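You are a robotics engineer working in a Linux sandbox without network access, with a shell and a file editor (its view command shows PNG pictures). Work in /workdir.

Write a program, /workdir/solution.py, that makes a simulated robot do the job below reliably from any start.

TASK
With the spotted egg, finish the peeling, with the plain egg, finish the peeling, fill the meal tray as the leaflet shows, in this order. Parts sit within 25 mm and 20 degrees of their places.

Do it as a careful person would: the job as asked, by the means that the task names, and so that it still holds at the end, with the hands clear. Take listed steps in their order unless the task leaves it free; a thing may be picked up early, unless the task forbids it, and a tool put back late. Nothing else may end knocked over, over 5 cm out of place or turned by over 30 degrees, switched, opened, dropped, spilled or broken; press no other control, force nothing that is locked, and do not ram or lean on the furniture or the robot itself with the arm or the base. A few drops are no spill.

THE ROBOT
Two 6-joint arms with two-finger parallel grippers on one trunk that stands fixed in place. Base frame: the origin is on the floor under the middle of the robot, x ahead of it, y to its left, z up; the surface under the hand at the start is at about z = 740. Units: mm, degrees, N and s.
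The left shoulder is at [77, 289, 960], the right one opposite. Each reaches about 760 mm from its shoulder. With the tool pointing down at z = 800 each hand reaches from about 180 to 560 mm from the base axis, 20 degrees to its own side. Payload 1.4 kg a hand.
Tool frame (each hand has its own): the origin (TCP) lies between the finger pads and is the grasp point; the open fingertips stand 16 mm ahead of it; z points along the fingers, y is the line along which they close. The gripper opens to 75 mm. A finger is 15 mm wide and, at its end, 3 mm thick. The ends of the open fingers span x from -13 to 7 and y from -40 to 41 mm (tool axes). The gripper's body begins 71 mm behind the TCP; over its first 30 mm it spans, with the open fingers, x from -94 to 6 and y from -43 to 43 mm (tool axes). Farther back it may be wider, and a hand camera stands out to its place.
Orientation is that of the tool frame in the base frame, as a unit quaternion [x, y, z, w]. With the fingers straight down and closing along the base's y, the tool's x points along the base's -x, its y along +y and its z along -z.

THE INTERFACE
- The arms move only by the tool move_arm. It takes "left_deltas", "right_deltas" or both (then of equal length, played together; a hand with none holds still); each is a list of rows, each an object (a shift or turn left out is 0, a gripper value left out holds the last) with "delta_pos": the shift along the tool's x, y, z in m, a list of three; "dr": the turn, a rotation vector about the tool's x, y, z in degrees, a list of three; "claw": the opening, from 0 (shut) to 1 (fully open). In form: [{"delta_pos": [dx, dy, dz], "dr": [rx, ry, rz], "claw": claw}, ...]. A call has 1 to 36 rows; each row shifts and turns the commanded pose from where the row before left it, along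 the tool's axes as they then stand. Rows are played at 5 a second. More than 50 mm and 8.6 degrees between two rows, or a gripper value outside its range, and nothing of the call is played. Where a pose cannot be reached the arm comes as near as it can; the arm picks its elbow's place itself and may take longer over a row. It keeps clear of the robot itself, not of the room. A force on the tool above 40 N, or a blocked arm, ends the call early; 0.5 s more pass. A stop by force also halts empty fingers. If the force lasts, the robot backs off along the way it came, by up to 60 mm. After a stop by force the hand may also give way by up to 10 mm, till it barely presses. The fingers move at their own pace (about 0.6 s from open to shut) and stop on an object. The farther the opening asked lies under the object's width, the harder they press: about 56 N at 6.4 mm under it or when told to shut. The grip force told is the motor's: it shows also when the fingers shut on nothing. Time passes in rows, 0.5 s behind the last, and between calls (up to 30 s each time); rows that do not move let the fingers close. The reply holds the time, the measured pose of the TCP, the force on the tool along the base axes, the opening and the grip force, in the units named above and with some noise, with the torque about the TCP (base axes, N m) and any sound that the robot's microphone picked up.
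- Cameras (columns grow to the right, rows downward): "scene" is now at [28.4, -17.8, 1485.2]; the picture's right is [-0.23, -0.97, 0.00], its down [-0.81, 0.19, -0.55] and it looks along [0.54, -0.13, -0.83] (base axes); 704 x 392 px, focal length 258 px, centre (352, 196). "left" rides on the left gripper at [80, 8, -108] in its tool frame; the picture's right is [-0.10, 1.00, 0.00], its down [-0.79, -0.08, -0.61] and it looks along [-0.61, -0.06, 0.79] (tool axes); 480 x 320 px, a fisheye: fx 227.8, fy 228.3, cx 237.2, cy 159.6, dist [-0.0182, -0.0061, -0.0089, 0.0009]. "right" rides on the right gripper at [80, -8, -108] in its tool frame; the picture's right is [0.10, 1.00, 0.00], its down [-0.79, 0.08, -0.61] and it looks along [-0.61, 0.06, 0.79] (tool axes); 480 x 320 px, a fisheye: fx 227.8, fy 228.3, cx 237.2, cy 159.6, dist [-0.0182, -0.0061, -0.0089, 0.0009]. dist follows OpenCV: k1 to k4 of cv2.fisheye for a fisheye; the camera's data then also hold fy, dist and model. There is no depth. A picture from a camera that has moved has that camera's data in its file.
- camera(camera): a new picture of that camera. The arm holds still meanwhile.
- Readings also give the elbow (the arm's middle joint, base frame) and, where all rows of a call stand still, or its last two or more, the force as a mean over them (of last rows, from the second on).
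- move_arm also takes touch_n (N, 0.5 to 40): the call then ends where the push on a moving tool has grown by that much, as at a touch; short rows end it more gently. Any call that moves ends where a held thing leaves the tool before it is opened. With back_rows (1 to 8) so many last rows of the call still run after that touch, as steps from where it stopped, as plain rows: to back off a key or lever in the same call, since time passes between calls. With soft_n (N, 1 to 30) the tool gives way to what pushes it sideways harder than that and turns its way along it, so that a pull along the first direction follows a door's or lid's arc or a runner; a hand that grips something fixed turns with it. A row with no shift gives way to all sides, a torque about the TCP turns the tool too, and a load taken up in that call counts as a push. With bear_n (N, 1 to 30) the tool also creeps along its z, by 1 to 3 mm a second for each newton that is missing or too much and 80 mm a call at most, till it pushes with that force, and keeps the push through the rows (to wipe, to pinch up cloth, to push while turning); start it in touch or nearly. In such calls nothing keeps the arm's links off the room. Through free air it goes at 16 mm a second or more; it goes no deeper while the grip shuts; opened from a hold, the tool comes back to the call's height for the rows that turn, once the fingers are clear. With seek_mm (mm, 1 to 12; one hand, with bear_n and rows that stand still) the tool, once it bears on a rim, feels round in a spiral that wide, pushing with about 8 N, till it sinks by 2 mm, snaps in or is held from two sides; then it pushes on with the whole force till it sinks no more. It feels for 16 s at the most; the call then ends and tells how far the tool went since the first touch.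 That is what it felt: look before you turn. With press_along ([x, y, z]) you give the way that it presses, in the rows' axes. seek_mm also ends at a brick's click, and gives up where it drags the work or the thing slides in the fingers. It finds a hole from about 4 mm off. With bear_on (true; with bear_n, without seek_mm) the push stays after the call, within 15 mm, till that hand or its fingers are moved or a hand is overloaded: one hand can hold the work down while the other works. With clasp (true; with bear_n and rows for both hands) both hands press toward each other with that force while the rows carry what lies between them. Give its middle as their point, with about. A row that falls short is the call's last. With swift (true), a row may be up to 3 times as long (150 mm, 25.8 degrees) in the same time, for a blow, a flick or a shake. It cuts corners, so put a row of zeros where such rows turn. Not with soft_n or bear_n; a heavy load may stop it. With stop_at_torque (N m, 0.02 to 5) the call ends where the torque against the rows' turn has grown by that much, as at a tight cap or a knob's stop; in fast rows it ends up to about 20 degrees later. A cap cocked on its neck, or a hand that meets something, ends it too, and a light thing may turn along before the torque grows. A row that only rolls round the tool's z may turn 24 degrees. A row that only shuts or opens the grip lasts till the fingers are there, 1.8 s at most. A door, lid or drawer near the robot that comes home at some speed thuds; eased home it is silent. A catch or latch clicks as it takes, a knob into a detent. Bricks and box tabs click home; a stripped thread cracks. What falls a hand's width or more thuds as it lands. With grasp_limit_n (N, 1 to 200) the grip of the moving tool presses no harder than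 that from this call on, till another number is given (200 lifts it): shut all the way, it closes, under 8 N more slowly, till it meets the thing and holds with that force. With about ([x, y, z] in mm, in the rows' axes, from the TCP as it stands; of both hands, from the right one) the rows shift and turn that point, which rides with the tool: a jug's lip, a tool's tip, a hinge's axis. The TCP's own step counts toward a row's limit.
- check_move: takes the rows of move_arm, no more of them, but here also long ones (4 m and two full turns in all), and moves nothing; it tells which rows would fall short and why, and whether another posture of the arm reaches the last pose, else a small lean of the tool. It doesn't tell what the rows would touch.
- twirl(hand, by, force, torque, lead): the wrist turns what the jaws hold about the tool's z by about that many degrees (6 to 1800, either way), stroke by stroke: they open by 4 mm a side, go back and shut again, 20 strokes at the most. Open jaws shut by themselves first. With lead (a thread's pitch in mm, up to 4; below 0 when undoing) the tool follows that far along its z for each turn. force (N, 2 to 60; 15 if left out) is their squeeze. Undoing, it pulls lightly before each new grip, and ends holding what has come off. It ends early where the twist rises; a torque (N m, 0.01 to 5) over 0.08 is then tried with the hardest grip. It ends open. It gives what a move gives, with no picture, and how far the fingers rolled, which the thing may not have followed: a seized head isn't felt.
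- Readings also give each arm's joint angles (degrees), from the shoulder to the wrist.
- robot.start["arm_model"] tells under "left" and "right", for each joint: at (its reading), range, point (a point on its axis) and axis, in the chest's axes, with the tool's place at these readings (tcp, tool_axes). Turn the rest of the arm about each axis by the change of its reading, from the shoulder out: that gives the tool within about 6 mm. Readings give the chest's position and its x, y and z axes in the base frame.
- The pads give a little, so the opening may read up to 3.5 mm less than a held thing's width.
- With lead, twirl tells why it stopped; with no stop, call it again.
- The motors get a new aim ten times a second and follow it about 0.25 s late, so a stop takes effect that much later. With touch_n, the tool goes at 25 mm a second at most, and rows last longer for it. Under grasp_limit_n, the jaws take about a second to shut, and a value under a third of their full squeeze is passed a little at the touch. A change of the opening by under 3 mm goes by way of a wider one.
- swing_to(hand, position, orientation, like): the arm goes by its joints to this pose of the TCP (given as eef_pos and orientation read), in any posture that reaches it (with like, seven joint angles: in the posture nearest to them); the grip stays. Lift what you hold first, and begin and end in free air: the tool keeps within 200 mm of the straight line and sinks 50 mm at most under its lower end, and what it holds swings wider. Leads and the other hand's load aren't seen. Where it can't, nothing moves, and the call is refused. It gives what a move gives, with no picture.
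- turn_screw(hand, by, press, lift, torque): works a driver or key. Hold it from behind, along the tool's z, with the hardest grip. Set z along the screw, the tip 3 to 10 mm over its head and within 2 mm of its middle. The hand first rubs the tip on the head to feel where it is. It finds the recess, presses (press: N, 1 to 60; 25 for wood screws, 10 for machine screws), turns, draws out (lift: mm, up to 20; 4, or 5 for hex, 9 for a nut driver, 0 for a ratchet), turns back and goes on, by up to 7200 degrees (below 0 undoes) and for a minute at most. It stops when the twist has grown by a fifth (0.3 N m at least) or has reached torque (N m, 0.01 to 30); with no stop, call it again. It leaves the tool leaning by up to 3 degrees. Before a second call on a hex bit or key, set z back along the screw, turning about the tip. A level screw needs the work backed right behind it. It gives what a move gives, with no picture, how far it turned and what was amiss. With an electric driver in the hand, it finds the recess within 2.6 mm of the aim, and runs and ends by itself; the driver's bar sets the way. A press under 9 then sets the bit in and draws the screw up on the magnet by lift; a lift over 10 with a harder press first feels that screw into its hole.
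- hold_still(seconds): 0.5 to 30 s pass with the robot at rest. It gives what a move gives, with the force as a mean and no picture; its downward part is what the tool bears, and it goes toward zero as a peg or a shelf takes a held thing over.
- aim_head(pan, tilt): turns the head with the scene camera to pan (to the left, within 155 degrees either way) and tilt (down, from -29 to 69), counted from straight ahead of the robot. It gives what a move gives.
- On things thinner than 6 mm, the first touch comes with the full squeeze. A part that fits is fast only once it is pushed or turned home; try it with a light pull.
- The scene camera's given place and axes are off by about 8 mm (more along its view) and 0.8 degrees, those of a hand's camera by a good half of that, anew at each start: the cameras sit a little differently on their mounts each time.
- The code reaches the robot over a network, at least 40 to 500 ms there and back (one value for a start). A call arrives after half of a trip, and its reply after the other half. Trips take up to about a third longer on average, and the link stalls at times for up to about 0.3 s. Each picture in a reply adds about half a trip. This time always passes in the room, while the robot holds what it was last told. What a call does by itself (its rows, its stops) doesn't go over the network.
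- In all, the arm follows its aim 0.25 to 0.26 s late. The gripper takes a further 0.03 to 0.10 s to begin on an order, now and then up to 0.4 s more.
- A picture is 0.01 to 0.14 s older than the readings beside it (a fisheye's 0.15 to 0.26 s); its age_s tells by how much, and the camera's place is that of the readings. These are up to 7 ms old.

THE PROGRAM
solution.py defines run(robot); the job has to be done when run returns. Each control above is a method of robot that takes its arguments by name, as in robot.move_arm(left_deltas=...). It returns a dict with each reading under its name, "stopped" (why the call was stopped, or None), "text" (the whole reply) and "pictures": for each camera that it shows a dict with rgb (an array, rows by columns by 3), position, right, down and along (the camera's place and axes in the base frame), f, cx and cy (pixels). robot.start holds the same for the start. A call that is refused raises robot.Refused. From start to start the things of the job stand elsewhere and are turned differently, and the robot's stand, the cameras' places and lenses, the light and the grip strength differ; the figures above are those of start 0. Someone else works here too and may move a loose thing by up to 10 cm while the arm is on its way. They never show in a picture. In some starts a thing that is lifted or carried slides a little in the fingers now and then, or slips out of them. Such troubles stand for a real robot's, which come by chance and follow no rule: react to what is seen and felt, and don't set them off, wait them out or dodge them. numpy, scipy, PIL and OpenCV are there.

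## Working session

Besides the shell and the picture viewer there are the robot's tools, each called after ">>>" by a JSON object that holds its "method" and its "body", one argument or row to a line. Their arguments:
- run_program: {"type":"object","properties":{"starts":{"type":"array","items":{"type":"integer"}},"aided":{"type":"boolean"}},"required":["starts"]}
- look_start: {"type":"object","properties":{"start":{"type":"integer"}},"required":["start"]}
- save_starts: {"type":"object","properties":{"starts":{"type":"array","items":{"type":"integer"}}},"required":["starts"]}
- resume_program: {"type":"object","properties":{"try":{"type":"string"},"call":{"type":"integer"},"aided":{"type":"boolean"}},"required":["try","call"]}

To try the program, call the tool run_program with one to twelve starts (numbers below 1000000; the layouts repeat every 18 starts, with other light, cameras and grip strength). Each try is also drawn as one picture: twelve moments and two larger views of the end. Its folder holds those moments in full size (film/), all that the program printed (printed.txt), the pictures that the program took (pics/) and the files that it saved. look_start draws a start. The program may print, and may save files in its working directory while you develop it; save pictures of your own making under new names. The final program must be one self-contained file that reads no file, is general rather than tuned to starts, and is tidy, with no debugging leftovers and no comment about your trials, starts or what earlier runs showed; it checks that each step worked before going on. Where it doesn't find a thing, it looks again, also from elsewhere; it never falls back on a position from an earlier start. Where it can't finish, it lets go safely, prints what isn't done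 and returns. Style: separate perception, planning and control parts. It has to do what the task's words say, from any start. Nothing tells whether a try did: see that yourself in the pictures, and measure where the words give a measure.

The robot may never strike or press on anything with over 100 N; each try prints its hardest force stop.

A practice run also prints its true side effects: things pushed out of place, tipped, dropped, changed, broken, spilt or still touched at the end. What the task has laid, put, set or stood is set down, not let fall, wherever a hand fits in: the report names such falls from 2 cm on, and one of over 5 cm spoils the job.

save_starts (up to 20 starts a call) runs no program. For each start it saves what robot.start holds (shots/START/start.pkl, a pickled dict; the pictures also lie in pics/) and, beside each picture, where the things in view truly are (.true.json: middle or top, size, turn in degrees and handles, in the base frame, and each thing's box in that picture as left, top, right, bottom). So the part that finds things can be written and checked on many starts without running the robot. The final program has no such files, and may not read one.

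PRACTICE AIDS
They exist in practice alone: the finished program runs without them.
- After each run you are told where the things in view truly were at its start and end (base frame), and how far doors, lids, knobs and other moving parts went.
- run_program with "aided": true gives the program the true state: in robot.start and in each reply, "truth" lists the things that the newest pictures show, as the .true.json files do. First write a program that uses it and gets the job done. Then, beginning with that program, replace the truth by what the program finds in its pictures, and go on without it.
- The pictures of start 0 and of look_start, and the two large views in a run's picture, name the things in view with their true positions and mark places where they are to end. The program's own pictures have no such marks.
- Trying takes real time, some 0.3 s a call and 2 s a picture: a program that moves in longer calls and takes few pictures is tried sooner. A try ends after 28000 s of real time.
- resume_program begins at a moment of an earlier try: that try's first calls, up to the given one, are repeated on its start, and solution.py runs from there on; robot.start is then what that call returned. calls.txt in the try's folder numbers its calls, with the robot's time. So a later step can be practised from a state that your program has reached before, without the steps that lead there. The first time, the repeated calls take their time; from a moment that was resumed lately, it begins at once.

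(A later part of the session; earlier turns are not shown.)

```bash
cd /workdir && wc -l src/* && cat build.sh && cat src/a_geometry.py
```

```text
   334 src/a_geometry.py
   659 src/b_perception.py
   622 src/c_planning.py
   204 src/d_control.py
   469 src/e_job.py
  2288 total
#!/bin/sh
# build.sh [extra files]: the parts in src/ joined into solution.py
cd /workdir && python - "$@" <<'PY'
import glob,sys
parts=[open(f).read().strip('\n') for f in sorted(glob.glob('src/[a-e]_*.py'))+sys.argv[1:]]
s='\n\n\n'.join(parts)+'\n'; compile(s,'solution.py','exec'); open('solution.py','w').write(s); print(len(s.split('\n')),'lines')
PY
"""Peel two eggs in their dish, then fill the meal tray as its leaflet shows.

Units are mm, degrees, N and s. A pose is a 4 x 4 matrix in the base frame;
most functions also take stacks of poses.
"""
from contextlib import suppress
from copy import copy
from dataclasses import dataclass, replace
from functools import cached_property

import cv2
import numpy as np
from scipy.ndimage import map_coordinates
from scipy.optimize import least_squares, linear_sum_assignment
from scipy.spatial.transform import Rotation

# ======================================================================
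# Geometry
# ======================================================================

X, Y, Z = np.eye(3)


def turn(axis, degrees):
    """Pose that turns about an axis through the origin."""
    vector = np.asarray(degrees, float)[..., None] * axis
    T = np.zeros(vector.shape[:-1] + (4, 4))
    R = Rotation.from_rotvec(vector.reshape(-1, 3), degrees=True).as_matrix()
    T[..., :3, :3] = R.reshape(vector.shape[:-1] + (3, 3))
    T[..., 3, 3] = 1
    return T


def shift(offset):
    """Pose that only shifts."""
    offset = np.asarray(offset, float)
    T = np.tile(np.eye(4), offset.shape[:-1] + (1, 1))
    T[..., :3, 3] = offset
    return T


def at(T):
    """Position of a pose."""
    return T[..., :3, 3]


def attitude(T):
    """The pose without its position."""
    return shift(-at(T)) @ T


def inverse(T):
    return np.linalg.inv(T)


def transform(T, points):
    return points @ np.swapaxes(T[..., :3, :3], -1, -2) + at(T)[..., None, :]


def nudged(T, step):
    """The pose shifted by step[:3] and turned about its own origin by step[3:] (base axes)."""
    return shift(at(T) + step[..., :3]) @ turn(step[..., 3:], 1.0) @ attitude(T)


def step_between(A, B):
    """The step for which nudged(A, step) is B."""
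    rotation = Rotation.from_matrix(B[:3, :3] @ A[:3, :3].T).as_rotvec(degrees=True)
    return np.r_[at(B) - at(A), rotation]


def angle_between(A, B):
    return np.degrees(np.arccos(np.clip((np.sum(A[..., :3, :3] * B[..., :3, :3], (-1, -2)) - 1) / 2, -1, 1)))


def yaw_of(T):
    return np.degrees(np.arctan2(T[..., 1, 0], T[..., 0, 0]))


def level(position, yaw):
    """Pose of a thing that lies level."""
    return shift(position) @ turn(Z, yaw)


def levelled(T):
    """The pose without its slant."""
    return level(at(T), yaw_of(T))


def wrap(angle, period=360.0):
    return (angle + period / 2) % period - period / 2


def norm(vectors):
    return np.linalg.norm(vectors, axis=-1)


def unit(vectors):
    return vectors / (norm(vectors)[..., None] + 1e-9)


def dot(a, b):
    return np.sum(a * b, axis=-1)


def ramp(value, zero, one):
    return np.clip((value - zero) / (one - zero), 0, 1)


def combinations(*values):
    """All combinations of the values, as one flat array for each."""
    return [grid.ravel() for grid in np.meshgrid(*values, indexing='ij')]


def tool_attitude(closing, lean=0.0, tilt=0.0):
    """Fingers down and closing along the yaw `closing`; `lean` tips the hand about that
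    line toward its camera, and `tilt` takes that line out of the level."""
    return turn(Z, np.asarray(closing) - 90) @ turn(X, tilt) @ turn(Y, 180 - np.asarray(lean))


def ground_grid(middle, reach, cell):
    """Points on a level grid about `middle`; rows run along x and columns along y."""
    xs, ys = (np.arange(-int(r / cell), int(r / cell) + 1) * cell for r in np.broadcast_to(reach, 2))
    return middle + np.stack(np.meshgrid(xs, ys, [0], indexing='ij'), -1)[:, :, 0]


# ---------------------------------------------------------------- the arms

SIDE = {'left': 1, 'right': -1}
UPPER_ARM, FOREARM, WRIST_LINK, SHOULDER_OFFSET = 264.0, 252.24, 74.0, 20.0
FOREARM_KINK = 13.76
WRIST_IN_TOOL = np.array([-44.0, 0.0, -166.3])
JOINT_LIMITS = np.array([[-140, 140], [-88, 118], [2, 175], [-88, 88], [-88, 88], [-118, 118]], float)
FULL_OPENING = 75.0
FINGERTIP = 16.0


def arm_base(hand):
    return np.array([60.0, 300.0 * SIDE[hand], 960.0])


def azimuth(hand, position):
    offset = position - arm_base(hand)
    return np.degrees(np.arctan2(offset[..., 1], offset[..., 0]))


def joints(hand, T):
    """Joint angles for a tool pose, and the length that the stretched arm would have to spare."""
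    wrist = transform(T, WRIST_IN_TOOL[None])[..., 0, :] - arm_base(hand)
    swing = np.arctan2(wrist[..., 1], wrist[..., 0])
    out = np.stack([np.cos(swing), np.sin(swing), 0 * swing], -1)
    x, z = T[..., :3, 0], T[..., :3, 2]
    pitch = np.arctan2(dot(z, out), -z[..., 2])
    r = dot(wrist, out) - WRIST_LINK * np.sin(pitch) - SHOULDER_OFFSET
    h = wrist[..., 2] + WRIST_LINK * np.cos(pitch)
    d = np.hypot(r, h)

    def corner(a, b, opposite):
        return np.degrees(np.arccos(np.clip((a * a + b * b - opposite ** 2) / (2 * a * b), -1, 1)))

    shoulder = np.degrees(np.arctan2(r, h)) - corner(UPPER_ARM, d, FOREARM)
    elbow = 180 - corner(UPPER_ARM, FOREARM, d) + FOREARM_KINK
    sideways = np.arcsin(np.clip(dot(z, np.cross(Z, out)), -1, 1))
    unrolled = -np.cos(pitch)[..., None] * out - np.sin(pitch)[..., None] * Z
    roll = np.arctan2(dot(x, np.cross(z, unrolled)), dot(x, unrolled))
    q = np.stack([np.degrees(swing), shoulder, elbow, 180 - np.degrees(pitch) - shoulder - elbow,
                  np.degrees(sideways), np.degrees(roll)], -1)
    return q, UPPER_ARM + FOREARM - d


def reach_margin(hand, T):
    """How far a tool pose lies inside the arm's reach: the least of mm and degrees to spare."""
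    q, spare = joints(hand, T)
    return np.minimum(spare, np.minimum(q - JOINT_LIMITS[:, 0], JOINT_LIMITS[:, 1] - q).min(-1))


# ---------------------------------------------------------------- the things

TABLE_Z = 740.0


def rounded_rectangle(length, width, radius, z):
    angle = np.radians(np.repeat([0, 90, 180, 270], 7) + np.tile(np.linspace(0, 90, 7), 4))
    corners = np.repeat([[1, 1], [-1, 1], [-1, -1], [1, -1]], 7, 0) * [length / 2 - radius, width / 2 - radius]
    return np.c_[corners + radius * np.c_[np.cos(angle), np.sin(angle)], np.full(len(angle), z)]


def revolved(xs, radii):
    """Points on a body that is round about its x axis."""
    angle = np.radians(np.arange(0, 360, 12))
    return np.vstack([np.c_[np.full(len(angle), x), r * np.cos(angle), r * np.sin(angle)]
                      for x, r in zip(xs, radii)])


def ovoid(size, taper=0.0):
    angle = np.radians(np.linspace(4, 176, 21))
    return revolved(np.cos(angle), np.sin(angle) * (1 - taper * np.cos(angle))) * np.array(size) / 2


@dataclass(frozen=True, eq=False)
class Kind:
    """A sort of thing. Its frame is at its middle, with x along its length."""
    name: str
    size: tuple
    corner: float           # radius of its corners, seen from above
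    edge: float             # radius of its upper and lower edges
    period: float           # turn about the vertical after which it looks the same; 0 if round
    outline: np.ndarray     # points whose silhouette has the kind's colour

    @property
    def half(self):
        return np.array(self.size, float) / 2


EGG_TAPER = 0.12
EGG = Kind('egg', (56.5, 44, 44), 22, 22, 360, ovoid((56, 43.4, 43.4), EGG_TAPER))
ROLL = Kind('roll', (118, 37, 35), 17.5, 17.5, 180,
            revolved([-58, -56, -52, -47, -41, 41, 47, 52, 56, 58], [7, 11, 15, 17.2, 18, 18, 17.2, 15, 11, 7]) * [1, 0.98, 1.05])
TEMPEH = Kind('tempeh', (68, 44, 19), 4, 2, 180,
              np.vstack([rounded_rectangle(69 - cut, 45 - cut, 6, z)
                         for cut, z in ((4, -9.5), (0, -7), (0, 6), (4, 8.5))]))
TUB = Kind('tub', (48, 48, 29), 24, 1, 0, rounded_rectangle(33.4, 33.4, 16.7, 15))
TANGERINE = Kind('tangerine', (52, 52, 46), 26, 23, 0, ovoid((54, 54, 54)))
DISH = Kind('dish', (210, 180, 30), 36, 0, 180,
            np.vstack([rounded_rectangle(210, 180, 36, 15), rounded_rectangle(186, 156, 25, -15)]))
PLATTER = Kind('platter', (200, 300, 14), 22, 0, 180, rounded_rectangle(200, 300, 22, 7))
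TRAY = Kind('tray', (280, 216, 26), 18, 0, 360, rounded_rectangle(280, 216, 18, 13))

# The hollows of each vessel: floor thickness, how far the walls slope in, corner radius,
# and for each hollow its middle x, middle y, length and width at the rim.
HOLLOWS = {DISH: (3.0, 12.0, 33.0, [(0, 0, 204, 174)]),
           PLATTER: (4.0, 4.0, 19.0, [(0, 0, 194, 294)]),
           TRAY: (3.5, 4.0, 15.0, [(-73.4, 55.7, 110.2, 80.5), (22.5, 55.7, 62.4, 80.5), (95.8, 55.7, 66.3, 80.5),
                                   (-54.4, -45.7, 148.2, 101.7), (78.8, -45.7, 99.7, 101.7)])}

# A grid just above the dish's floor (its own frame), on which loose shell is mapped.
FLOOR_CELL = 2.0
DISH_FLOOR = ground_grid((HOLLOWS[DISH][0] + 3 - DISH.half[2]) * Z, DISH.half[:2] - 12, FLOOR_CELL)

# The leaflet's frame is at the middle of its lower edge, with x pointing behind it.
LEAFLET_WIDTH, LEAFLET_LENGTH, LEAFLET_LEAN = 420.0, 297.0, 27.0

# What the leaflet shows, in its order: thing, kind, x, y and yaw in the tray's frame.
MEAL = (('spotted egg', EGG, -98.0, 55.7, 90.0), ('plain egg', EGG, -48.8, 55.7, 90.0),
        ('first roll', ROLL, -54.4, -22.7, 0.0), ('second roll', ROLL, -54.4, -68.7, 0.0),
        ('tempeh', TEMPEH, 78.8, -45.7, 0.0), ('tub', TUB, 22.5, 55.7, 0.0),
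        ('tangerine', TANGERINE, 95.8, 55.7, 0.0))

# An egg's x points to its pointed end and its z to the patch that is already peeled.
# The shell that is left is in four pieces: opposite the patch, on the blunt end, and on both flanks.
UNDERSIDE, CAP, FLANKS = 'underside', 'blunt end', 'flanks'

# The edge of that shell: degrees round from the patch, and degrees from the pointed end.
SHELL_EDGE = np.array([[-180, 52], [-92, 43], [-55, 48], [-42, 58], [-30, 72], [-38, 103], [-20, 113], [-4, 121],
                       [18, 106], [35, 102], [38, 64], [78, 53], [180, 52]], float)


def on_egg(around, from_tip):
    """Points on an egg (its own frame) and its normals there."""
    around, from_tip = np.radians(around), np.radians(from_tip)
    sphere = np.stack([np.cos(from_tip), np.sin(from_tip) * np.sin(around), np.sin(from_tip) * np.cos(around)], -1)
    return sphere * EGG.half * (1 - EGG_TAPER * sphere[:, :1] * [0, 1, 1]), unit(sphere / EGG.half)


def is_bare(points):
    """Which points on an egg (its own frame) had no shell to begin with."""
    around = np.degrees(np.arctan2(points[:, 1], points[:, 2]))
    from_tip = np.degrees(np.arccos(np.clip(points[:, 0] / EGG.half[0], -1, 1)))
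    return from_tip < np.interp(around, np.sort(SHELL_EDGE[:, 0]), SHELL_EDGE[:, 1])


def prism_distance(points, half, corner, edge=0.0):
    """Signed distance to a box with rounded upright corners and rounded upper and lower edges."""
    dx, dy = abs(points[..., 0]) - half[0] + corner, abs(points[..., 1]) - half[1] + corner
    side = np.hypot(dx.clip(0), dy.clip(0)) + np.minimum(np.maximum(dx, dy), 0) - corner + edge
    dz = abs(points[..., 2]) - half[2] + edge
    return np.hypot(side.clip(0), dz.clip(0)) + np.minimum(np.maximum(side, dz), 0) - edge


def hollow_distance(kind, points, floor=True):
    """Signed distance to the free space inside a vessel (its own frame), which is open upward."""
    thickness, slope, corner, hollows = HOLLOWS[kind]
    inset = slope * ramp(points[..., 2], kind.half[2], thickness - kind.half[2])
    middle_z = thickness - kind.half[2] + 500 if floor else 0
    return np.min([prism_distance(points - [x, y, middle_z], (length / 2 - inset, width / 2 - inset, 500), corner - inset)
                   for x, y, length, width in hollows], 0)


@dataclass(eq=False)
class Thing:
    name: str
    kind: Kind
    pose: np.ndarray = None

    def distance(self, points, floor=True):
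        """Signed distance from points to the thing's surface; of a vessel, with or without its floor."""
        local = transform(inverse(self.pose), points)
        outside = prism_distance(local, self.kind.half, self.kind.corner, self.kind.edge)
        if self.kind in HOLLOWS:
            near = outside < 40
            outside[near] = np.maximum(outside[near], -hollow_distance(self.kind, local[near], floor))
        return outside

    def covers(self, position, margin=0.0):
        """Whether a position lies over or under the thing."""
        local = transform(inverse(self.pose), position[None])[0] * [1, 1, 0]
        return prism_distance(local, (*self.kind.half[:2], 500), self.kind.corner) < margin


class Table:
    """What stands on the table, as last seen."""

    def __init__(self):
        self.dish, self.tray, self.platter = (Thing(kind.name, kind) for kind in (DISH, TRAY, PLATTER))
        self.foods = [Thing(name, kind) for name, kind, *_ in MEAL]
        self.everything = [self.dish, self.tray, self.platter, *self.foods]
        self.leaflet = None
        self.litter = np.zeros(DISH_FLOOR.shape[:2])    # 1 where loose shell was last seen on the dish's floor

    @property
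    def vessels(self):
        return [vessel for vessel in (self.dish, self.tray, self.platter) if vessel.pose is not None]

    @property
    def things(self):
        return [thing for thing in self.everything if thing.pose is not None]

    @property
    def eggs(self):
        return [food for food in self.foods if food.kind is EGG]

    def at_rest(self, kind, position):
        """The position with the height that a thing of this kind has when it lies there."""
        floors = [HOLLOWS[v.kind][0] for v in self.vessels if kind not in HOLLOWS and v.covers(position)]
        return np.r_[position[:2], TABLE_Z + max(floors, default=0) + kind.half[2]]
```

```bash
cd /workdir && cat src/c_planning.py
```

```text
# ======================================================================
# Planning
# ======================================================================

HOVER = 55.0            # how far the hand waits and looks above a grasp or a place
RELEASE_GAP = 2.0       # room that each finger needs to let go
PLATFORM_EDGE, PLATFORM_TOP = 180.0, 900.0


# ---------------------------------------------------------------- clearance

def hand_model():
    """Points on the hand (tool frame): x, y, z, how it moves with the half opening, room it needs."""
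    sections = ((16, (-6, 0, 6), 3, 0), (10, (-9, 7), 4.5, 0), (4, (-13, -3, 7), 6, 0), (-3, (-18, 7), 8, 0),
                (-11, (-24, -8, 7), 10, 1), (-30, (-48, -20, 7), 17, 2), (-52, (-92, -64, -36, -14, 7), 27, 4))
    fingers = [(x, side * y, z, side, room) for z, xs, thickness, room in sections
               for x in xs for y in (0, thickness) for side in (1, -1)]
    body = [(x, y, z, 0, 5) for x in (-94, -60, -27, 6) for y in (-43, 0, 43) for z in (-60, -100)]
    camera_and_wrist = [(90, 0, -121, 0, 28), (45, 0, -110, 0, 22), (-44, 0, -166, 0, 60)]
    return np.array(fingers + body + camera_and_wrist, float)


HAND = hand_model()
FINGERTIPS = HAND[HAND[:, 2] >= 10]


def hand_points(model, tools, openings):
    return transform(tools, model[:, :3] + np.multiply.outer(np.divide(openings, 2), model[:, 3])[..., None] * Y)


def distance_to_things(things, points):
    """Distance to the nearest of the things. A food makes way for a light push, so reaching into one counts for less."""
    distance = np.full(points.shape[:-1], 99.0)
    for thing in things:
        radius = np.hypot(*thing.kind.half[:2])
        near = (abs(points - at(thing.pose)) < np.array([radius, radius, thing.kind.half[2]]) + 75).all(-1)
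        gap = thing.distance(points[near])
        distance[near] = np.minimum(distance[near], gap if thing.kind in HOLLOWS else np.maximum(gap, gap / 6))
    return distance


def distance_to_room(table, points, top=True):
    """Distance to the robot's platform, the leaflet and the table top."""
    distance = np.maximum(points[..., 0] - PLATFORM_EDGE, points[..., 2] - PLATFORM_TOP)
    if top:
        distance = np.minimum(distance, points[..., 2] - TABLE_Z)
    if table.leaflet is not None:
        local = transform(inverse(table.leaflet @ turn(Y, LEAFLET_LEAN)), points)
        outside = np.maximum(np.maximum(-local[..., 0], abs(local[..., 1]) - LEAFLET_WIDTH / 2), local[..., 2] - LEAFLET_LENGTH)
        distance = np.minimum(distance, outside - 8)
    return distance


def others(table, thing):
    return [other for other in table.things if other is not thing]


def hand_clearance(table, things, tools, openings, model=HAND):
    points = hand_points(model, tools, openings)
    return (np.minimum(distance_to_things(things, points), distance_to_room(table, points)) - model[:, 4]).min(-1)


def ring_round(kind, height):
    """Points round a food (its own frame) at a height above its underside."""
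    inset = kind.edge - np.sqrt(kind.edge ** 2 - max(kind.edge - height, 0) ** 2)
    ring = rounded_rectangle(*(2 * (kind.half[:2] - inset)), kind.corner - inset, height - kind.half[2])
    return along_loop(ring, 11.0)[0]


def side_room(table, thing, poses):
    """Room beside a food that lies at each of these poses."""
    ring = np.vstack([ring_round(thing.kind, height) for height in (8, thing.kind.half[2] + 2)])
    points = transform(levelled(poses), ring)
    things = others(table, thing)
    room = distance_to_things([other for other in things if other.kind not in HOLLOWS], points)
    for vessel in (other for other in things if other.kind in HOLLOWS):
        room = np.minimum(room, vessel.distance(points, floor=False))
    return room.min(-1)


def way_up(tools):
    """The upward direction in the plane of the fingers, along which the hand comes and goes."""
    closing = tools[..., :3, 1]
    return unit(Z - closing * closing[..., 2:])


def raised(tools, height=HOVER):
    return shift(height * way_up(tools)) @ tools


def shortfall(value, plenty, least):
    """A cost that is 0 from `plenty` on, grows to 1 at `least` and is endless below that."""
    return np.where(value < least, np.inf, ramp(value, plenty, least) ** 2)


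def nearness(tools, pose):
    """1 for tool poses that lie over or under a pose and are turned like it, falling to 0 for others."""
    return ramp(norm((at(tools) - at(pose))[..., :2]), 80, 10) * ramp(angle_between(tools, pose), 40, 0)


def habit_cost(arm, tools):
    """Cost for leaving the pose that the arm has, and for going back to one where it met a setback."""
    return 1.5 * (1 - nearness(tools, arm.pose)) + sum(2.5 * nearness(tools, pose) for pose in arm.shunned)


def posture_cost(arm, tools):
    """Cost of working at these poses: for slanting, and for coming near the end of the arm's reach."""
    lean, tilt = np.degrees(np.arcsin(tools[..., 2, :2].clip(-1, 1))).T * [[-1], [1]]
    margin = np.minimum(arm.reach_margin(tools), arm.reach_margin(raised(tools)))
    return ((lean - 5) / 35) ** 2 + (tilt / 25) ** 2 + 3 * shortfall(margin, 18, 2) + habit_cost(arm, tools)


def crowding_cost(table, thing, tools, widths, gaps, least):
    """Cost for the want of room when the hand comes down to these poses with its fingers
    `gaps` away from a thing, and closes on it."""
    around = others(table, thing)
    room = np.minimum(hand_clearance(table, around, tools, widths + 2 * gaps),
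                      hand_clearance(table, around, tools, widths + gaps / 2, FINGERTIPS))
    free = room >= least
    for height in (12, 30):
        room[free] = np.minimum(room[free], hand_clearance(table, around, raised(tools[free], height), (widths + 2 * gaps)[free]))
    return 4 * shortfall(room, 7, least)


# ---------------------------------------------------------------- grasps

@dataclass
class Grasps:
    """Ways of gripping one thing; each field has one entry for each way."""
    tool: np.ndarray
    width: np.ndarray
    gap: np.ndarray
    cost: np.ndarray

    def __getitem__(self, which):
        return Grasps(*(field[which] for field in vars(self).values()))

    def __add__(self, other):
        return Grasps(*map(np.concatenate, zip(vars(self).values(), vars(other).values())))


def width_along(kind, directions):
    """What the fingers must span to close on a food along these directions (its own frame)."""
    if kind in (EGG, TANGERINE):
        return norm(directions * kind.size)
    dx, dy, dz = abs(directions).T
    if kind is TUB:
        return kind.size[1] + 10 * dz
    square = np.hypot(dy, dz)
    return (kind.size[1] + 13 * dx) / square + (kind is TEMPEH) * kind.size[2] * dz


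def either_way(*values):
    return sorted({0, *values, *np.negative(values)})


def tools_at(thing, closing, lean, tilt, overlap, offset=0.0, height=0.0):
    """Tool poses whose fingertips reach `overlap` past a point of a thing, and the widths that they span.
    The point lies `offset` along the thing and `height` above its middle."""
    frame = levelled(thing.pose)
    tools = (frame @ shift(np.outer(offset, X) + np.outer(height, Z)) @ tool_attitude(closing, lean, tilt)
             @ shift(np.outer(overlap - FINGERTIP, Z) + np.outer(np.clip(overlap / 5, 0, 3), X)))
    return tools, width_along(thing.kind, (inverse(frame) @ tools)[:, :3, 1])


def with_gaps(tools, widths, costs):
    """Grasps with a generous and with a tight gap between the open fingers and the thing."""
    gaps = np.minimum(9, (FULL_OPENING - 2 - widths) / 2)
    grasps = Grasps(tools, widths, gaps, costs) + Grasps(tools, widths, np.minimum(gaps, 4.5), costs + 1)
    return grasps[grasps.gap > 4]


def grasps_for(thing, by_the_end=False):
    """Candidate grasps for carrying a food; a long one is taken near its middle, unless `by_the_end`."""
    kind = thing.kind
    closings = np.arange(0, 360, 15) if kind.period in (0, 360) else [90, 270]
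    tilts, heights = ([0], kind.half[2] - np.array([6.5, 4])) if kind in (TEMPEH, TUB) else (either_way(10, 20, 28), [0])
    offsets = either_way(*{ROLL: (12, 24, 34, 42), TEMPEH: (10, 20)}.get(kind, ()))
    offsets = [offset for offset in offsets if by_the_end or abs(offset) < 0.21 * kind.size[0]]
    closing, lean, tilt, overlap, offset, height = combinations(closings, np.arange(-31, 54, 6), tilts, [10, 6], offsets, heights)
    tools, widths = tools_at(thing, closing, lean, tilt, overlap, offset, height)
    lengthwise = abs(dot(tools[:, :3, 1], thing.pose[:3, 0])) * (kind.period > 0)
    return with_gaps(tools, widths, 40 * lengthwise ** 2 * (1 - lengthwise ** 2) + (offset / 22) ** 2
                     + ((10 - overlap) / 6) ** 2 + (height - heights[0]) / 3)


def scoops_for(roll):
    """Grasps of a far roll with the hand on its side, and the lower finger just above the floor."""
    closing, lean, tilt, offset = combinations(np.add.outer([90, 270], either_way(10)).ravel(), np.arange(-37, 44, 5),
                                               np.outer([-1, 1], [37, 42, 47, 52, 56]).ravel(), either_way(12, 24, 34))
    tools, widths = tools_at(roll, closing, lean, tilt, np.ones(len(lean)), offset, np.zeros(len(lean)))
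    gaps = np.full(len(lean), 5.0)
    lowest = hand_points(FINGERTIPS, tools, widths + 2 * gaps)[..., 2].min(-1)
    tools = shift(np.outer(at(roll.pose)[2] - ROLL.half[2] + 1.5 - lowest, Z)) @ tools
    return Grasps(tools, widths, gaps, (offset / 18) ** 2 + (wrap(closing, 90) / 8) ** 2)


def far_grasps_for(thing):
    """Candidate grasps that reach farther, and will do for a short way."""
    grasps = grasps_for(thing, by_the_end=True)
    return grasps + scoops_for(thing) if thing.kind is ROLL else grasps


def is_scoop(tool):
    return abs(tool[2, 1]) > 0.55


def gripped(thing, tool):
    """The pose of a thing in the tool's frame, once the closing fingers have squared and centred it."""
    skew = wrap(yaw_of(tool @ turn(Z, 90)) - 90 - yaw_of(thing.pose), 180) * (thing.kind.period == 180)
    hold = inverse(nudged(tool, np.r_[0, 0, 0, -skew * Z])) @ thing.pose
    return shift(-at(hold) * Y) @ hold


def is_close(A, B, looks):
    """Whether what a hand sees from one pose still holds at another; after some looks, less will do."""
    return norm(at(A) - at(B)) < 18 + 6 * looks and angle_between(A, B) < 14 + 3 * looks


def feasible_grasps(table, arm, thing, grasps, batch=250):
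    """Those grasps that the arm can take, with their whole cost, in batches from the cheapest on."""
    fingertips = hand_points(np.array([[0, 4, FINGERTIP, 1], [0, -4, FINGERTIP, -1]]), grasps.tool, grasps.width)
    costs = grasps.cost + posture_cost(arm, grasps.tool) + litter_at(table, fingertips, 16).sum(-1) / 50
    grasps = replace(grasps, cost=costs)[np.argsort(costs)[:np.isfinite(costs).sum()]]
    for first in range(0, len(grasps.cost), batch):
        some = grasps[first:first + batch]
        least = some.cost[0]
        some.cost = some.cost + crowding_cost(table, thing, some.tool, some.width, some.gap, 1.0)
        clear = hand_clearance(table, [thing], some.tool, some.width + 2 * some.gap) > 0
        yield least, some[np.isfinite(some.cost) & clear]


# ---------------------------------------------------------------- places

@dataclass
class Places:
    """Poses in which a thing may be laid down, and what each costs."""
    pose: np.ndarray
    cost: np.ndarray
    play: float = RELEASE_GAP   # room that the hand needs there on each side


def with_slants(kind, poses, costs):
    """Places at these level poses, with the slants at which a kind may be let go."""
    rolls = {EGG: np.arange(-180, 180, 12), ROLL: either_way(8, 15), TANGERINE: either_way(12), TEMPEH: either_way(7)}
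    pitches = {EGG: either_way(9), TANGERINE: either_way(12)}
    which, roll, pitch = combinations(np.flatnonzero(np.isfinite(costs)), rolls.get(kind, [0]), pitches.get(kind, [0]))
    slant = {EGG: 0, TEMPEH: 1 / 6}.get(kind, 1 / 12)
    return Places(poses[which] @ turn(Y, pitch) @ turn(X, roll), costs[which] + (pitch / 9) ** 2 + (slant * roll) ** 2)


def places_near(table, thing, target, hand, fine=False):
    """The target and those poses near it that will do as well; unless `fine`, only a few of them."""
    kind = thing.kind
    yaws = np.arange(0, 360, 15) if not kind.period else np.add.outer(np.arange(0, 360, kind.period), either_way(4, 8)).ravel()
    inward = np.outer([6, 12], unit((arm_base(hand) - at(target)) * [1, 1, 0]))
    moves = np.vstack([inward, transform(attitude(target), np.stack(combinations(*[either_way(2.5, 5, 8)] * 2, [0]), -1))])
    move, yaw = combinations(np.arange(len(moves)), yaws)
    poses = shift(moves[move]) @ target @ turn(Z, yaw)
    twins = [replace(food, pose=meal_place(table, food)) for food in others(table, thing) if food.kind is kind]
    left_for_twin = distance_to_things(twins, transform(poses, ring_round(kind, kind.half[2]))).min(-1)
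    costs = ((norm(moves[move]) / 9) ** 2 + (wrap(yaw, kind.period or 15) / 7) ** 2
             + 3 * shortfall(side_room(table, thing, poses), 4, -1) + 4 * ramp(left_for_twin, 10, 0) ** 2)
    aside = costs.reshape(len(moves), -1)[len(inward):]
    aside[aside.argsort(0).argsort(0) >= (25 if fine else 1)] = np.inf
    return with_slants(kind, poses, costs)


def meal_place(table, thing):
    """Where the leaflet puts a food."""
    x, y, yaw = next(row[2:] for row in MEAL if row[0] == thing.name)
    pose = table.tray.pose @ level([x, y, 0], yaw)
    return level(table.at_rest(thing.kind, at(pose)), yaw_of(pose))


def is_served(table, food, distance, angle):
    """Whether a food lies in its compartment, and within a distance and an angle of the leaflet's place."""
    if food.pose is None or table.tray.pose is None:
        return False
    place = meal_place(table, food)
    turned = wrap(yaw_of(food.pose) - yaw_of(place), 180) * (food.kind.period > 0)
    foot = transform(inverse(table.tray.pose) @ levelled(food.pose), ring_round(food.kind, 8))
    return norm(at(food.pose) - at(place)) < distance and abs(turned) < angle and hollow_distance(TRAY, foot, False).max() < 4


def release_opening(table, thing, tool, width):
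    """How wide the fingers may open to let go without pushing what stands beside them."""
    openings = np.minimum(width + 2 * np.arange(RELEASE_GAP, 8), FULL_OPENING)
    room = hand_clearance(table, others(table, thing), np.stack([tool] * len(openings)), openings)
    return openings[room >= min(1.5, room[0] - 0.3)].max()


@dataclass
class Move:
    """A way for one arm to grip a thing and to lay it down."""
    arm: object
    grasp: Grasps
    place: np.ndarray       # the tool's pose when the thing is down
    cost: float


def best_place(table, arm, thing, grasps, places, bound=np.inf):
    """The cheapest move with one of these grasps to one of these places, if it costs less than `bound`."""
    move = None
    for some in np.array_split(np.argsort(grasps.cost), 1 + len(grasps.cost) * len(places.cost) // 30000):
        grasp, place = combinations(some, np.arange(len(places.cost)))
< truncated lines 308-353 >
... cost_of(poses)
    keep = np.argsort(cost)[:min(most, np.isfinite(cost).sum())]
    return poses[keep], cost[keep]


def relay_places(table, arms, thing, target):
    """Free places at which one of the arms could grip a thing in the way that its target calls for."""
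    grasps = grasps_for(thing)
    lowest = (hand_points(HAND, grasps.tool, grasps.width + 18)[..., 2] - HAND[:, 4]).min(-1)
    grasps = grasps[lowest > at(thing.pose)[2] - thing.kind.half[2] + 1.5]
    last = cheapest(arms, lambda arm, bound: best_place(
        table, arm, thing, grasps, places_near(table, thing, target, arm.hand), bound))
    if last is None:
        return None
    hold = inverse(levelled(thing.pose)) @ last.grasp.tool

    def cost_of(poses):
        cost = posture_cost(last.arm, poses @ hold) + norm(at(poses) - at(thing.pose)) / 150
        cost[norm((at(poses) - arm_base(last.arm.hand))[:, :2]) > 520] += 3
        some = np.argsort(cost)[:1500]
        crowding = np.full(len(cost), np.inf)
        crowding[some] = crowding_cost(table, thing, poses[some] @ hold, np.full(len(some), last.grasp.width), 9.0, 1.0)
        return cost + crowding

    positions = ground_grid(np.array([470.0, -60, 0]), (190, 450), 35)
    return with_slants(thing.kind, *free_places(table, thing, positions, yaw_of(thing.pose) + np.arange(0, 360, 20), cost_of))


def spare_places(table, thing):
    """Free places close to a held thing."""
    yaws = yaw_of(thing.pose) + np.arange(-60, 61, 20)
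    return with_slants(thing.kind, *free_places(table, thing, ground_grid(at(thing.pose), 280, 28), yaws,
                                                lambda poses: norm(at(poses) - at(thing.pose)) / 40, 400))


# ---------------------------------------------------------------- far things

def strain(kind, poses):
    """How hard a thing is to reach: its distance from the handier arm, and more if a long one lies crosswise."""
    def for_hand(hand):
        across = np.sin(np.radians(yaw_of(poses) - azimuth(hand, at(poses)))) ** 2
        return norm((at(poses) - arm_base(hand))[..., :2]) + 120 * across * (kind.period == 180)

    return np.minimum(*map(for_hand, SIDE))


def nearer_roll_first(table):
    """The rolls are alike, so let the first be the one that is easier to reach; it may lie in the other's way."""
    rolls = [food for food in table.things if food.kind is ROLL]
    for roll, pose in zip(rolls, sorted((roll.pose for roll in rolls), key=lambda pose: strain(ROLL, pose))):
        roll.pose = pose


def nearer_places(table, thing):
    """Free places not far off at which a far thing would be easier to grip."""
    def cost_of(poses):
        gain = strain(thing.kind, thing.pose) - strain(thing.kind, poses)
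        return 10 * shortfall(gain, 170, 15) + norm(at(poses) - at(thing.pose)) / 120

    yaws = yaw_of(thing.pose) + np.arange(-80, 81, 20)
    return with_slants(thing.kind, *free_places(table, thing, ground_grid(at(thing.pose), 330, 26), yaws, cost_of, 700))


def pressing_poses(arm, thing):
    """Tool poses that lay the shut fingers flat on top of a thing, and their costs."""
    offset, heading, pitch, roll, past = combinations(
        either_way(*{ROLL: (20, 36), TEMPEH: (18,)}.get(thing.kind, ())), either_way(10, 20),
        np.arange(36, 70, 4), [-90, -75, 75, 90], [18, 12, 6])
    points = transform(thing.pose, np.outer(offset, X)) + (thing.kind.half[2] + 25) * Z
    yaw = azimuth(arm.hand, points) + heading
    tools = (level(points, yaw) @ shift(np.outer(past, X)) @ tool_attitude(90, pitch) @ turn(Z, roll) @ shift(-FINGERTIP * Z))
    for _ in range(5):
        gaps = thing.distance(hand_points(HAND[HAND[:, 2] > -20], tools, np.zeros(len(tools)))).min(-1)
        tools = shift(-np.outer(gaps, Z)) @ tools
    costs = (3 * shortfall(arm.reach_margin(tools), 8, 1.5) + (heading / 20) ** 2 + (offset / 30) ** 2
             + ((18 - past) / 8) ** 2 + abs(abs(roll) - 90) / 40 + abs(pitch - 52) / 30 + 2 * habit_cost(arm, tools))
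    best = np.argsort(costs)[:min(400, np.isfinite(costs).sum())]
    return tools[best], costs[best]


def plan_draw(table, arm, thing, bound=np.inf):
    """The move that presses the fingers on a far thing and draws it nearer, short of the others; or None."""
    def crowding(tools):
        return 4 * shortfall(hand_clearance(table, others(table, thing), shift(-3 * Z) @ tools, np.zeros(len(tools))), 10, 1)

    tools, costs = pressing_poses(arm, thing)
    if not len(tools):
        return None
    costs, move = costs + crowding(tools), None
    aside, length = combinations(either_way(20, 40, 60, 80), [15, 26, 38, 50])
    strokes = shift(-length[:, None] * turn(Z, azimuth(arm.hand, at(thing.pose)) + aside)[:, :3, 0])
    gains = strain(thing.kind, thing.pose) - strain(thing.kind, strokes @ thing.pose)
    least_room = min(2, side_room(table, thing, thing.pose[None])[0] - 0.2)
    worth = 8 * shortfall(gains, 50, 2) + 4 * shortfall(side_room(table, thing, strokes @ thing.pose), 25, least_room)
    for k in np.argsort(worth):
        if worth[k] + costs.min() >= bound:
            break
        total = worth[k] + costs + crowding(strokes[k] @ tools)
        if total.min() < bound:
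            tool, bound = tools[total.argmin()], total.min()
            move = Move(arm, Grasps(tool, 0.0, 0.0, bound), strokes[k] @ tool, bound)
    return move


# ---------------------------------------------------------------- peeling

# A piece of shell comes off when something has slid some way over it: the pads do that on the
# flanks, and the floor of the dish on the underside and the blunt end.

RUB_FROM, RUB_TO = 3.0, 16.0    # how far the fingertips reach past the egg's middle before and after a rub
SCOUR_SWAY = 9.0                # how far an egg is drawn over the floor to each side


def off_flanks(egg, tools):
    """Angle between the line along which the fingers close and the line through an egg's flanks."""
    return np.degrees(np.arccos(abs(tools[:, :3, 1] @ egg.pose[:3, 1]).clip(0, 1)))


def plan_rub(table, arm, egg, bound=np.inf):
    """The move whose grasp is the lower end of a stroke down an egg's flanks; or None."""
    closing, lean, tilt = combinations(np.add.outer([90, 270], either_way(8)).ravel(), np.arange(-22, 27, 4), either_way(5))
    tools, widths = tools_at(egg, closing, lean, tilt, np.full(len(lean), RUB_TO - 1))
    costs = (wrap(closing, 90) / 6) ** 2 + (lean / 14) ** 2 + (tilt / 5) ** 2 + shortfall(-off_flanks(egg, tools), -15, -34)
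    best = min((some[some.cost.argmin()] for _, some in feasible_grasps(table, arm, egg, with_gaps(tools, widths, costs))
                if len(some.cost)), key=lambda grasp: grasp.cost, default=None)
    return Move(arm, best, best.tool, best.cost) if best is not None and best.cost < bound else None


def side_grasps(egg):
    """Grasps across an egg with the camera over its blunt end; best with the pads on its flanks,
    where they can't catch another piece."""
    closing, lean, tilt, overlap = combinations([90], np.arange(-34, 54, 6), either_way(6, 12, 18, 26), [9, 6])
    tools, widths = tools_at(egg, closing, lean, tilt, overlap)
    return with_gaps(tools, widths, np.minimum(off_flanks(egg, tools) / 11, 3) ** 2 + (overlap < 9))


def places_in_dish(table, arm, egg, cost_of):
    """The cheapest free level poses for an egg in the dish, and their costs.
    `cost_of` gets the poses and how far each lies beyond the middle of the dish."""
    outward = unit((at(table.dish.pose) - arm_base(arm.hand)) * [1, 1, 0])
    grid = transform(table.dish.pose, ground_grid(np.zeros(3), DISH.half[:2] - 38, 11).reshape(-1, 3))
    yaws = yaw_of(egg.pose) + np.arange(-180, 180, 20)
    return free_places(table, egg, grid, yaws, lambda poses: (
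        cost_of(poses, dot(at(poses) - at(table.dish.pose), outward)) + abs(wrap(yaw_of(poses) - yaw_of(egg.pose))) / 90), 150)


def resting_places(table, arm, egg):
    """Clean places on the near side of the dish where an egg lies with its flanks level and with room all round,
    and from which the hand can tip it onto its blunt end."""
    tipping = tool_attitude(90, -28) @ shift(-7 * Z)

    def cost_of(poses, beyond):
        beside = transform(poses, np.array([[42.0, 0, 0], [-42, 0, 0], [0, 36, 0], [0, -36, 0]]))
        room = distance_to_things(others(table, egg), beside + 5 * Z).min(-1)
        return (litter_at(table, at(poses), 26) / 25 + litter_at(table, beside, 14).sum(-1) / 100
                + 4 * ramp(room, 12, -6) ** 2 + ((beyond + 22) / 22) ** 2 + np.minimum(posture_cost(arm, poses @ tipping), 12))

    poses, costs = places_in_dish(table, arm, egg, cost_of)
    which, roll, pitch = combinations(np.arange(len(costs)), np.arange(-180, 180, 10), either_way(8))
    return Places(poses[which] @ turn(Y, pitch) @ turn(X, roll), costs[which] + (pitch / 7) ** 2
                  + np.minimum((wrap(roll, 180) / 9) ** 2, 9 + abs(wrap(roll, 180)) / 10) + 5 * (abs(roll) > 90))


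def scouring_places(table, arm, egg, piece):
    """Clean places on the far side of the dish where an egg would touch the floor with a piece of its shell."""
    def cost_of(poses, beyond):
        return litter_at(table, at(poses), 24) / 40 + 16 * ramp(beyond, 60, -20) ** 2 + norm(at(poses) - at(egg.pose)) / 60

    poses, costs = places_in_dish(table, arm, egg, cost_of)
    roll_now = np.degrees(np.arctan2(egg.pose[2, 1], egg.pose[2, 2]))
    rolls, pitches = (roll_now + np.array(either_way(12)), [-68, -73, -78]) if piece == CAP else (either_way(12, 24), either_way(11, 22))
    which, roll, pitch = combinations(np.arange(len(costs)), rolls, pitches)
    poses = poses[which] @ turn(Y, pitch) @ turn(X, roll)
    poses[:, 2, 3] += norm(poses[:, 2, :3] * EGG.half) - EGG.half[2]
    off_floor = np.degrees(np.arccos(np.clip(poses[:, 2, :3] @ (X if piece == CAP else Z), -1, 1)))
    costs = costs[which] + 4 * shortfall(-off_floor, -12, -26 if piece == CAP else -31)
    return Places(poses[np.isfinite(costs)], costs[np.isfinite(costs)], SCOUR_SWAY)


# ---------------------------------------------------------------- paths

UPRIGHT = 999   # in place of a pull: the way leads through an upright pose near the arm's base


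def parking(hand):
    """A tool pose beside the work, out of the way of the other arm and of the scene camera."""
    return shift([260, 470 * SIDE[hand], 980]) @ tool_attitude(90 + 35 * SIDE[hand])


def viewpoint(arm, thing, bound):
    """The move to a pose from which a hand's camera overlooks a thing; None if the arm has none."""
    closing, lean, height = combinations(azimuth(arm.hand, at(thing.pose)) + 90 + np.arange(-60, 61, 20), [5, 15, 25, 40], [250, 220])
    tools = tool_attitude(closing, lean)
    cameras = at(thing.pose) - transform(tools, unit(np.array([[-0.35, 0, 0.94]])))[:, 0] * height[:, None]
    tools = shift(cameras - transform(tools, np.array([[80.0, 0, -108]]))[:, 0]) @ tools
    costs = (3 * shortfall(arm.reach_margin(tools), 25, 5) + abs(lean - 15) / 20
             + abs(wrap(closing - 90 - azimuth(arm.hand, at(tools)))) / 60 + 2 * habit_cost(arm, tools))
    return Move(arm, None, tools[costs.argmin()], costs.min()) if costs.min() < bound else None


def waypoint(hand, tool):
    """A tool pose as azimuth, radius, height, closing direction against the azimuth, tilt and lean."""
    closing, tilt, lean = Rotation.from_matrix((tool @ turn(Y, 180))[:3, :3]).as_euler('ZXY', degrees=True)
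    swing, offset = azimuth(hand, at(tool)), at(tool) - arm_base(hand)
    return np.array([swing, norm(offset[:2]), at(tool)[2], wrap(closing - swing), tilt, -lean])


def pose_at(hand, waypoints):
    swing, radius, z, closing, tilt, lean = waypoints.T
    position = np.c_[radius * np.cos(np.radians(swing)), radius * np.sin(np.radians(swing)), z] + arm_base(hand) * [1, 1, 0]
    return shift(position) @ tool_attitude(swing + closing + 90, lean, tilt)


def lookouts(hand):
    """Tool poses from which a hand's camera sees wide stretches of the table."""
    return pose_at(hand, np.array([[swing * SIDE[hand], 380, 970, 0, 0, 0] for swing in (5, -35)], float))


def eased(length):
    """Shares of a leg for its rows, starting and ending softly; `length` is in full-speed rows."""
    share = np.linspace(0, 1, 2 + int(1.5 * length))[1:]
    return share * share * (3 - 2 * share)


def straight(start, goal, pace):
    """Rows along a straight line, of at most `pace` mm each."""
    step = step_between(start, goal)
    return nudged(start, np.outer(eased(max(norm(step[:3]) / pace, norm(step[3:]) / min(7, pace / 3))), step))


def arc(hand, start, goal, pull, pace):
    """Rows that swing round the arm's base from one waypoint to another, drawn in by `pull` half way."""
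    def poses(share):
        return pose_at(hand, start + np.outer(share, goal - start) - np.outer(np.sin(np.pi * share) * pull, np.eye(6)[1]))

    probe = poses(np.linspace(0, 1, 21))
    fastest = max(norm(np.diff(at(probe), axis=0)).max() / pace, angle_between(probe[:-1], probe[1:]).max() / min(7.5, pace / 5))
    return poses(eased(20 * fastest))


def plan_path(table, arm, goal, opening, load=None):
    """Rows from the arm's pose to a goal, over the things between, and no higher than need be.
    `load` is the thing in the hand."""
    things = others(table, load)
    pace, wanted = (45, 22) if load is None else (30, 13)

    def clearance(tools):
        room = hand_clearance(table, things, tools, np.full(len(tools), opening))
        if load is not None:
            points = np.vstack([ring_round(load.kind, height) for height in (1, 8, load.kind.half[2])])
            points = transform(tools @ inverse(arm.pose) @ levelled(load.pose), points)
            room = np.minimum(room, np.minimum(distance_to_things(things, points), distance_to_room(table, points)).min(-1))
        return room

    first, last = waypoint(arm.hand, arm.pose), waypoint(arm.hand, goal)
    ends = np.stack([arm.pose, goal])
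    end_room, spare = clearance(ends), min(0.0, arm.reach_margin(ends).min()) - 0.5
    options = []
    for rise, pull in sorted(zip(*combinations([0, 15, 35, 65, 110, 170], [0, 40, 100, 180, UPRIGHT])), key=lambda o: o[0] + o[1] / 4):
        a, b = (np.r_[end[:2], max(end[2], min(first[2], last[2]) + rise), end[3:]] for end in (first, last))
        upright = np.array([(a[0] + b[0]) / 2, 450, max(a[2], b[2]), 0, 0, 10])
        across = [(a, upright, 0), (upright, b, 0)] if pull == UPRIGHT else [(a, b, pull)]
        rows = np.vstack([arc(arm.hand, *leg, pace) for leg in ((first, a, 0), *across, (b, last, 0))
                          if norm(leg[1] - leg[0]) > 0.01] or [goal[None]])
        needed = np.min(end_room[:, None] - 2 + 0.15 * norm(at(rows) - at(ends)[:, None]), 0).clip(max=wanted)
        lack = max(0, np.max(needed - clearance(rows))) + 3 * max(0, spare - arm.reach_margin(rows).min())
        if lack == 0:
            return rows
        options.append((lack, len(options), rows))
    return min(options)[2]
```

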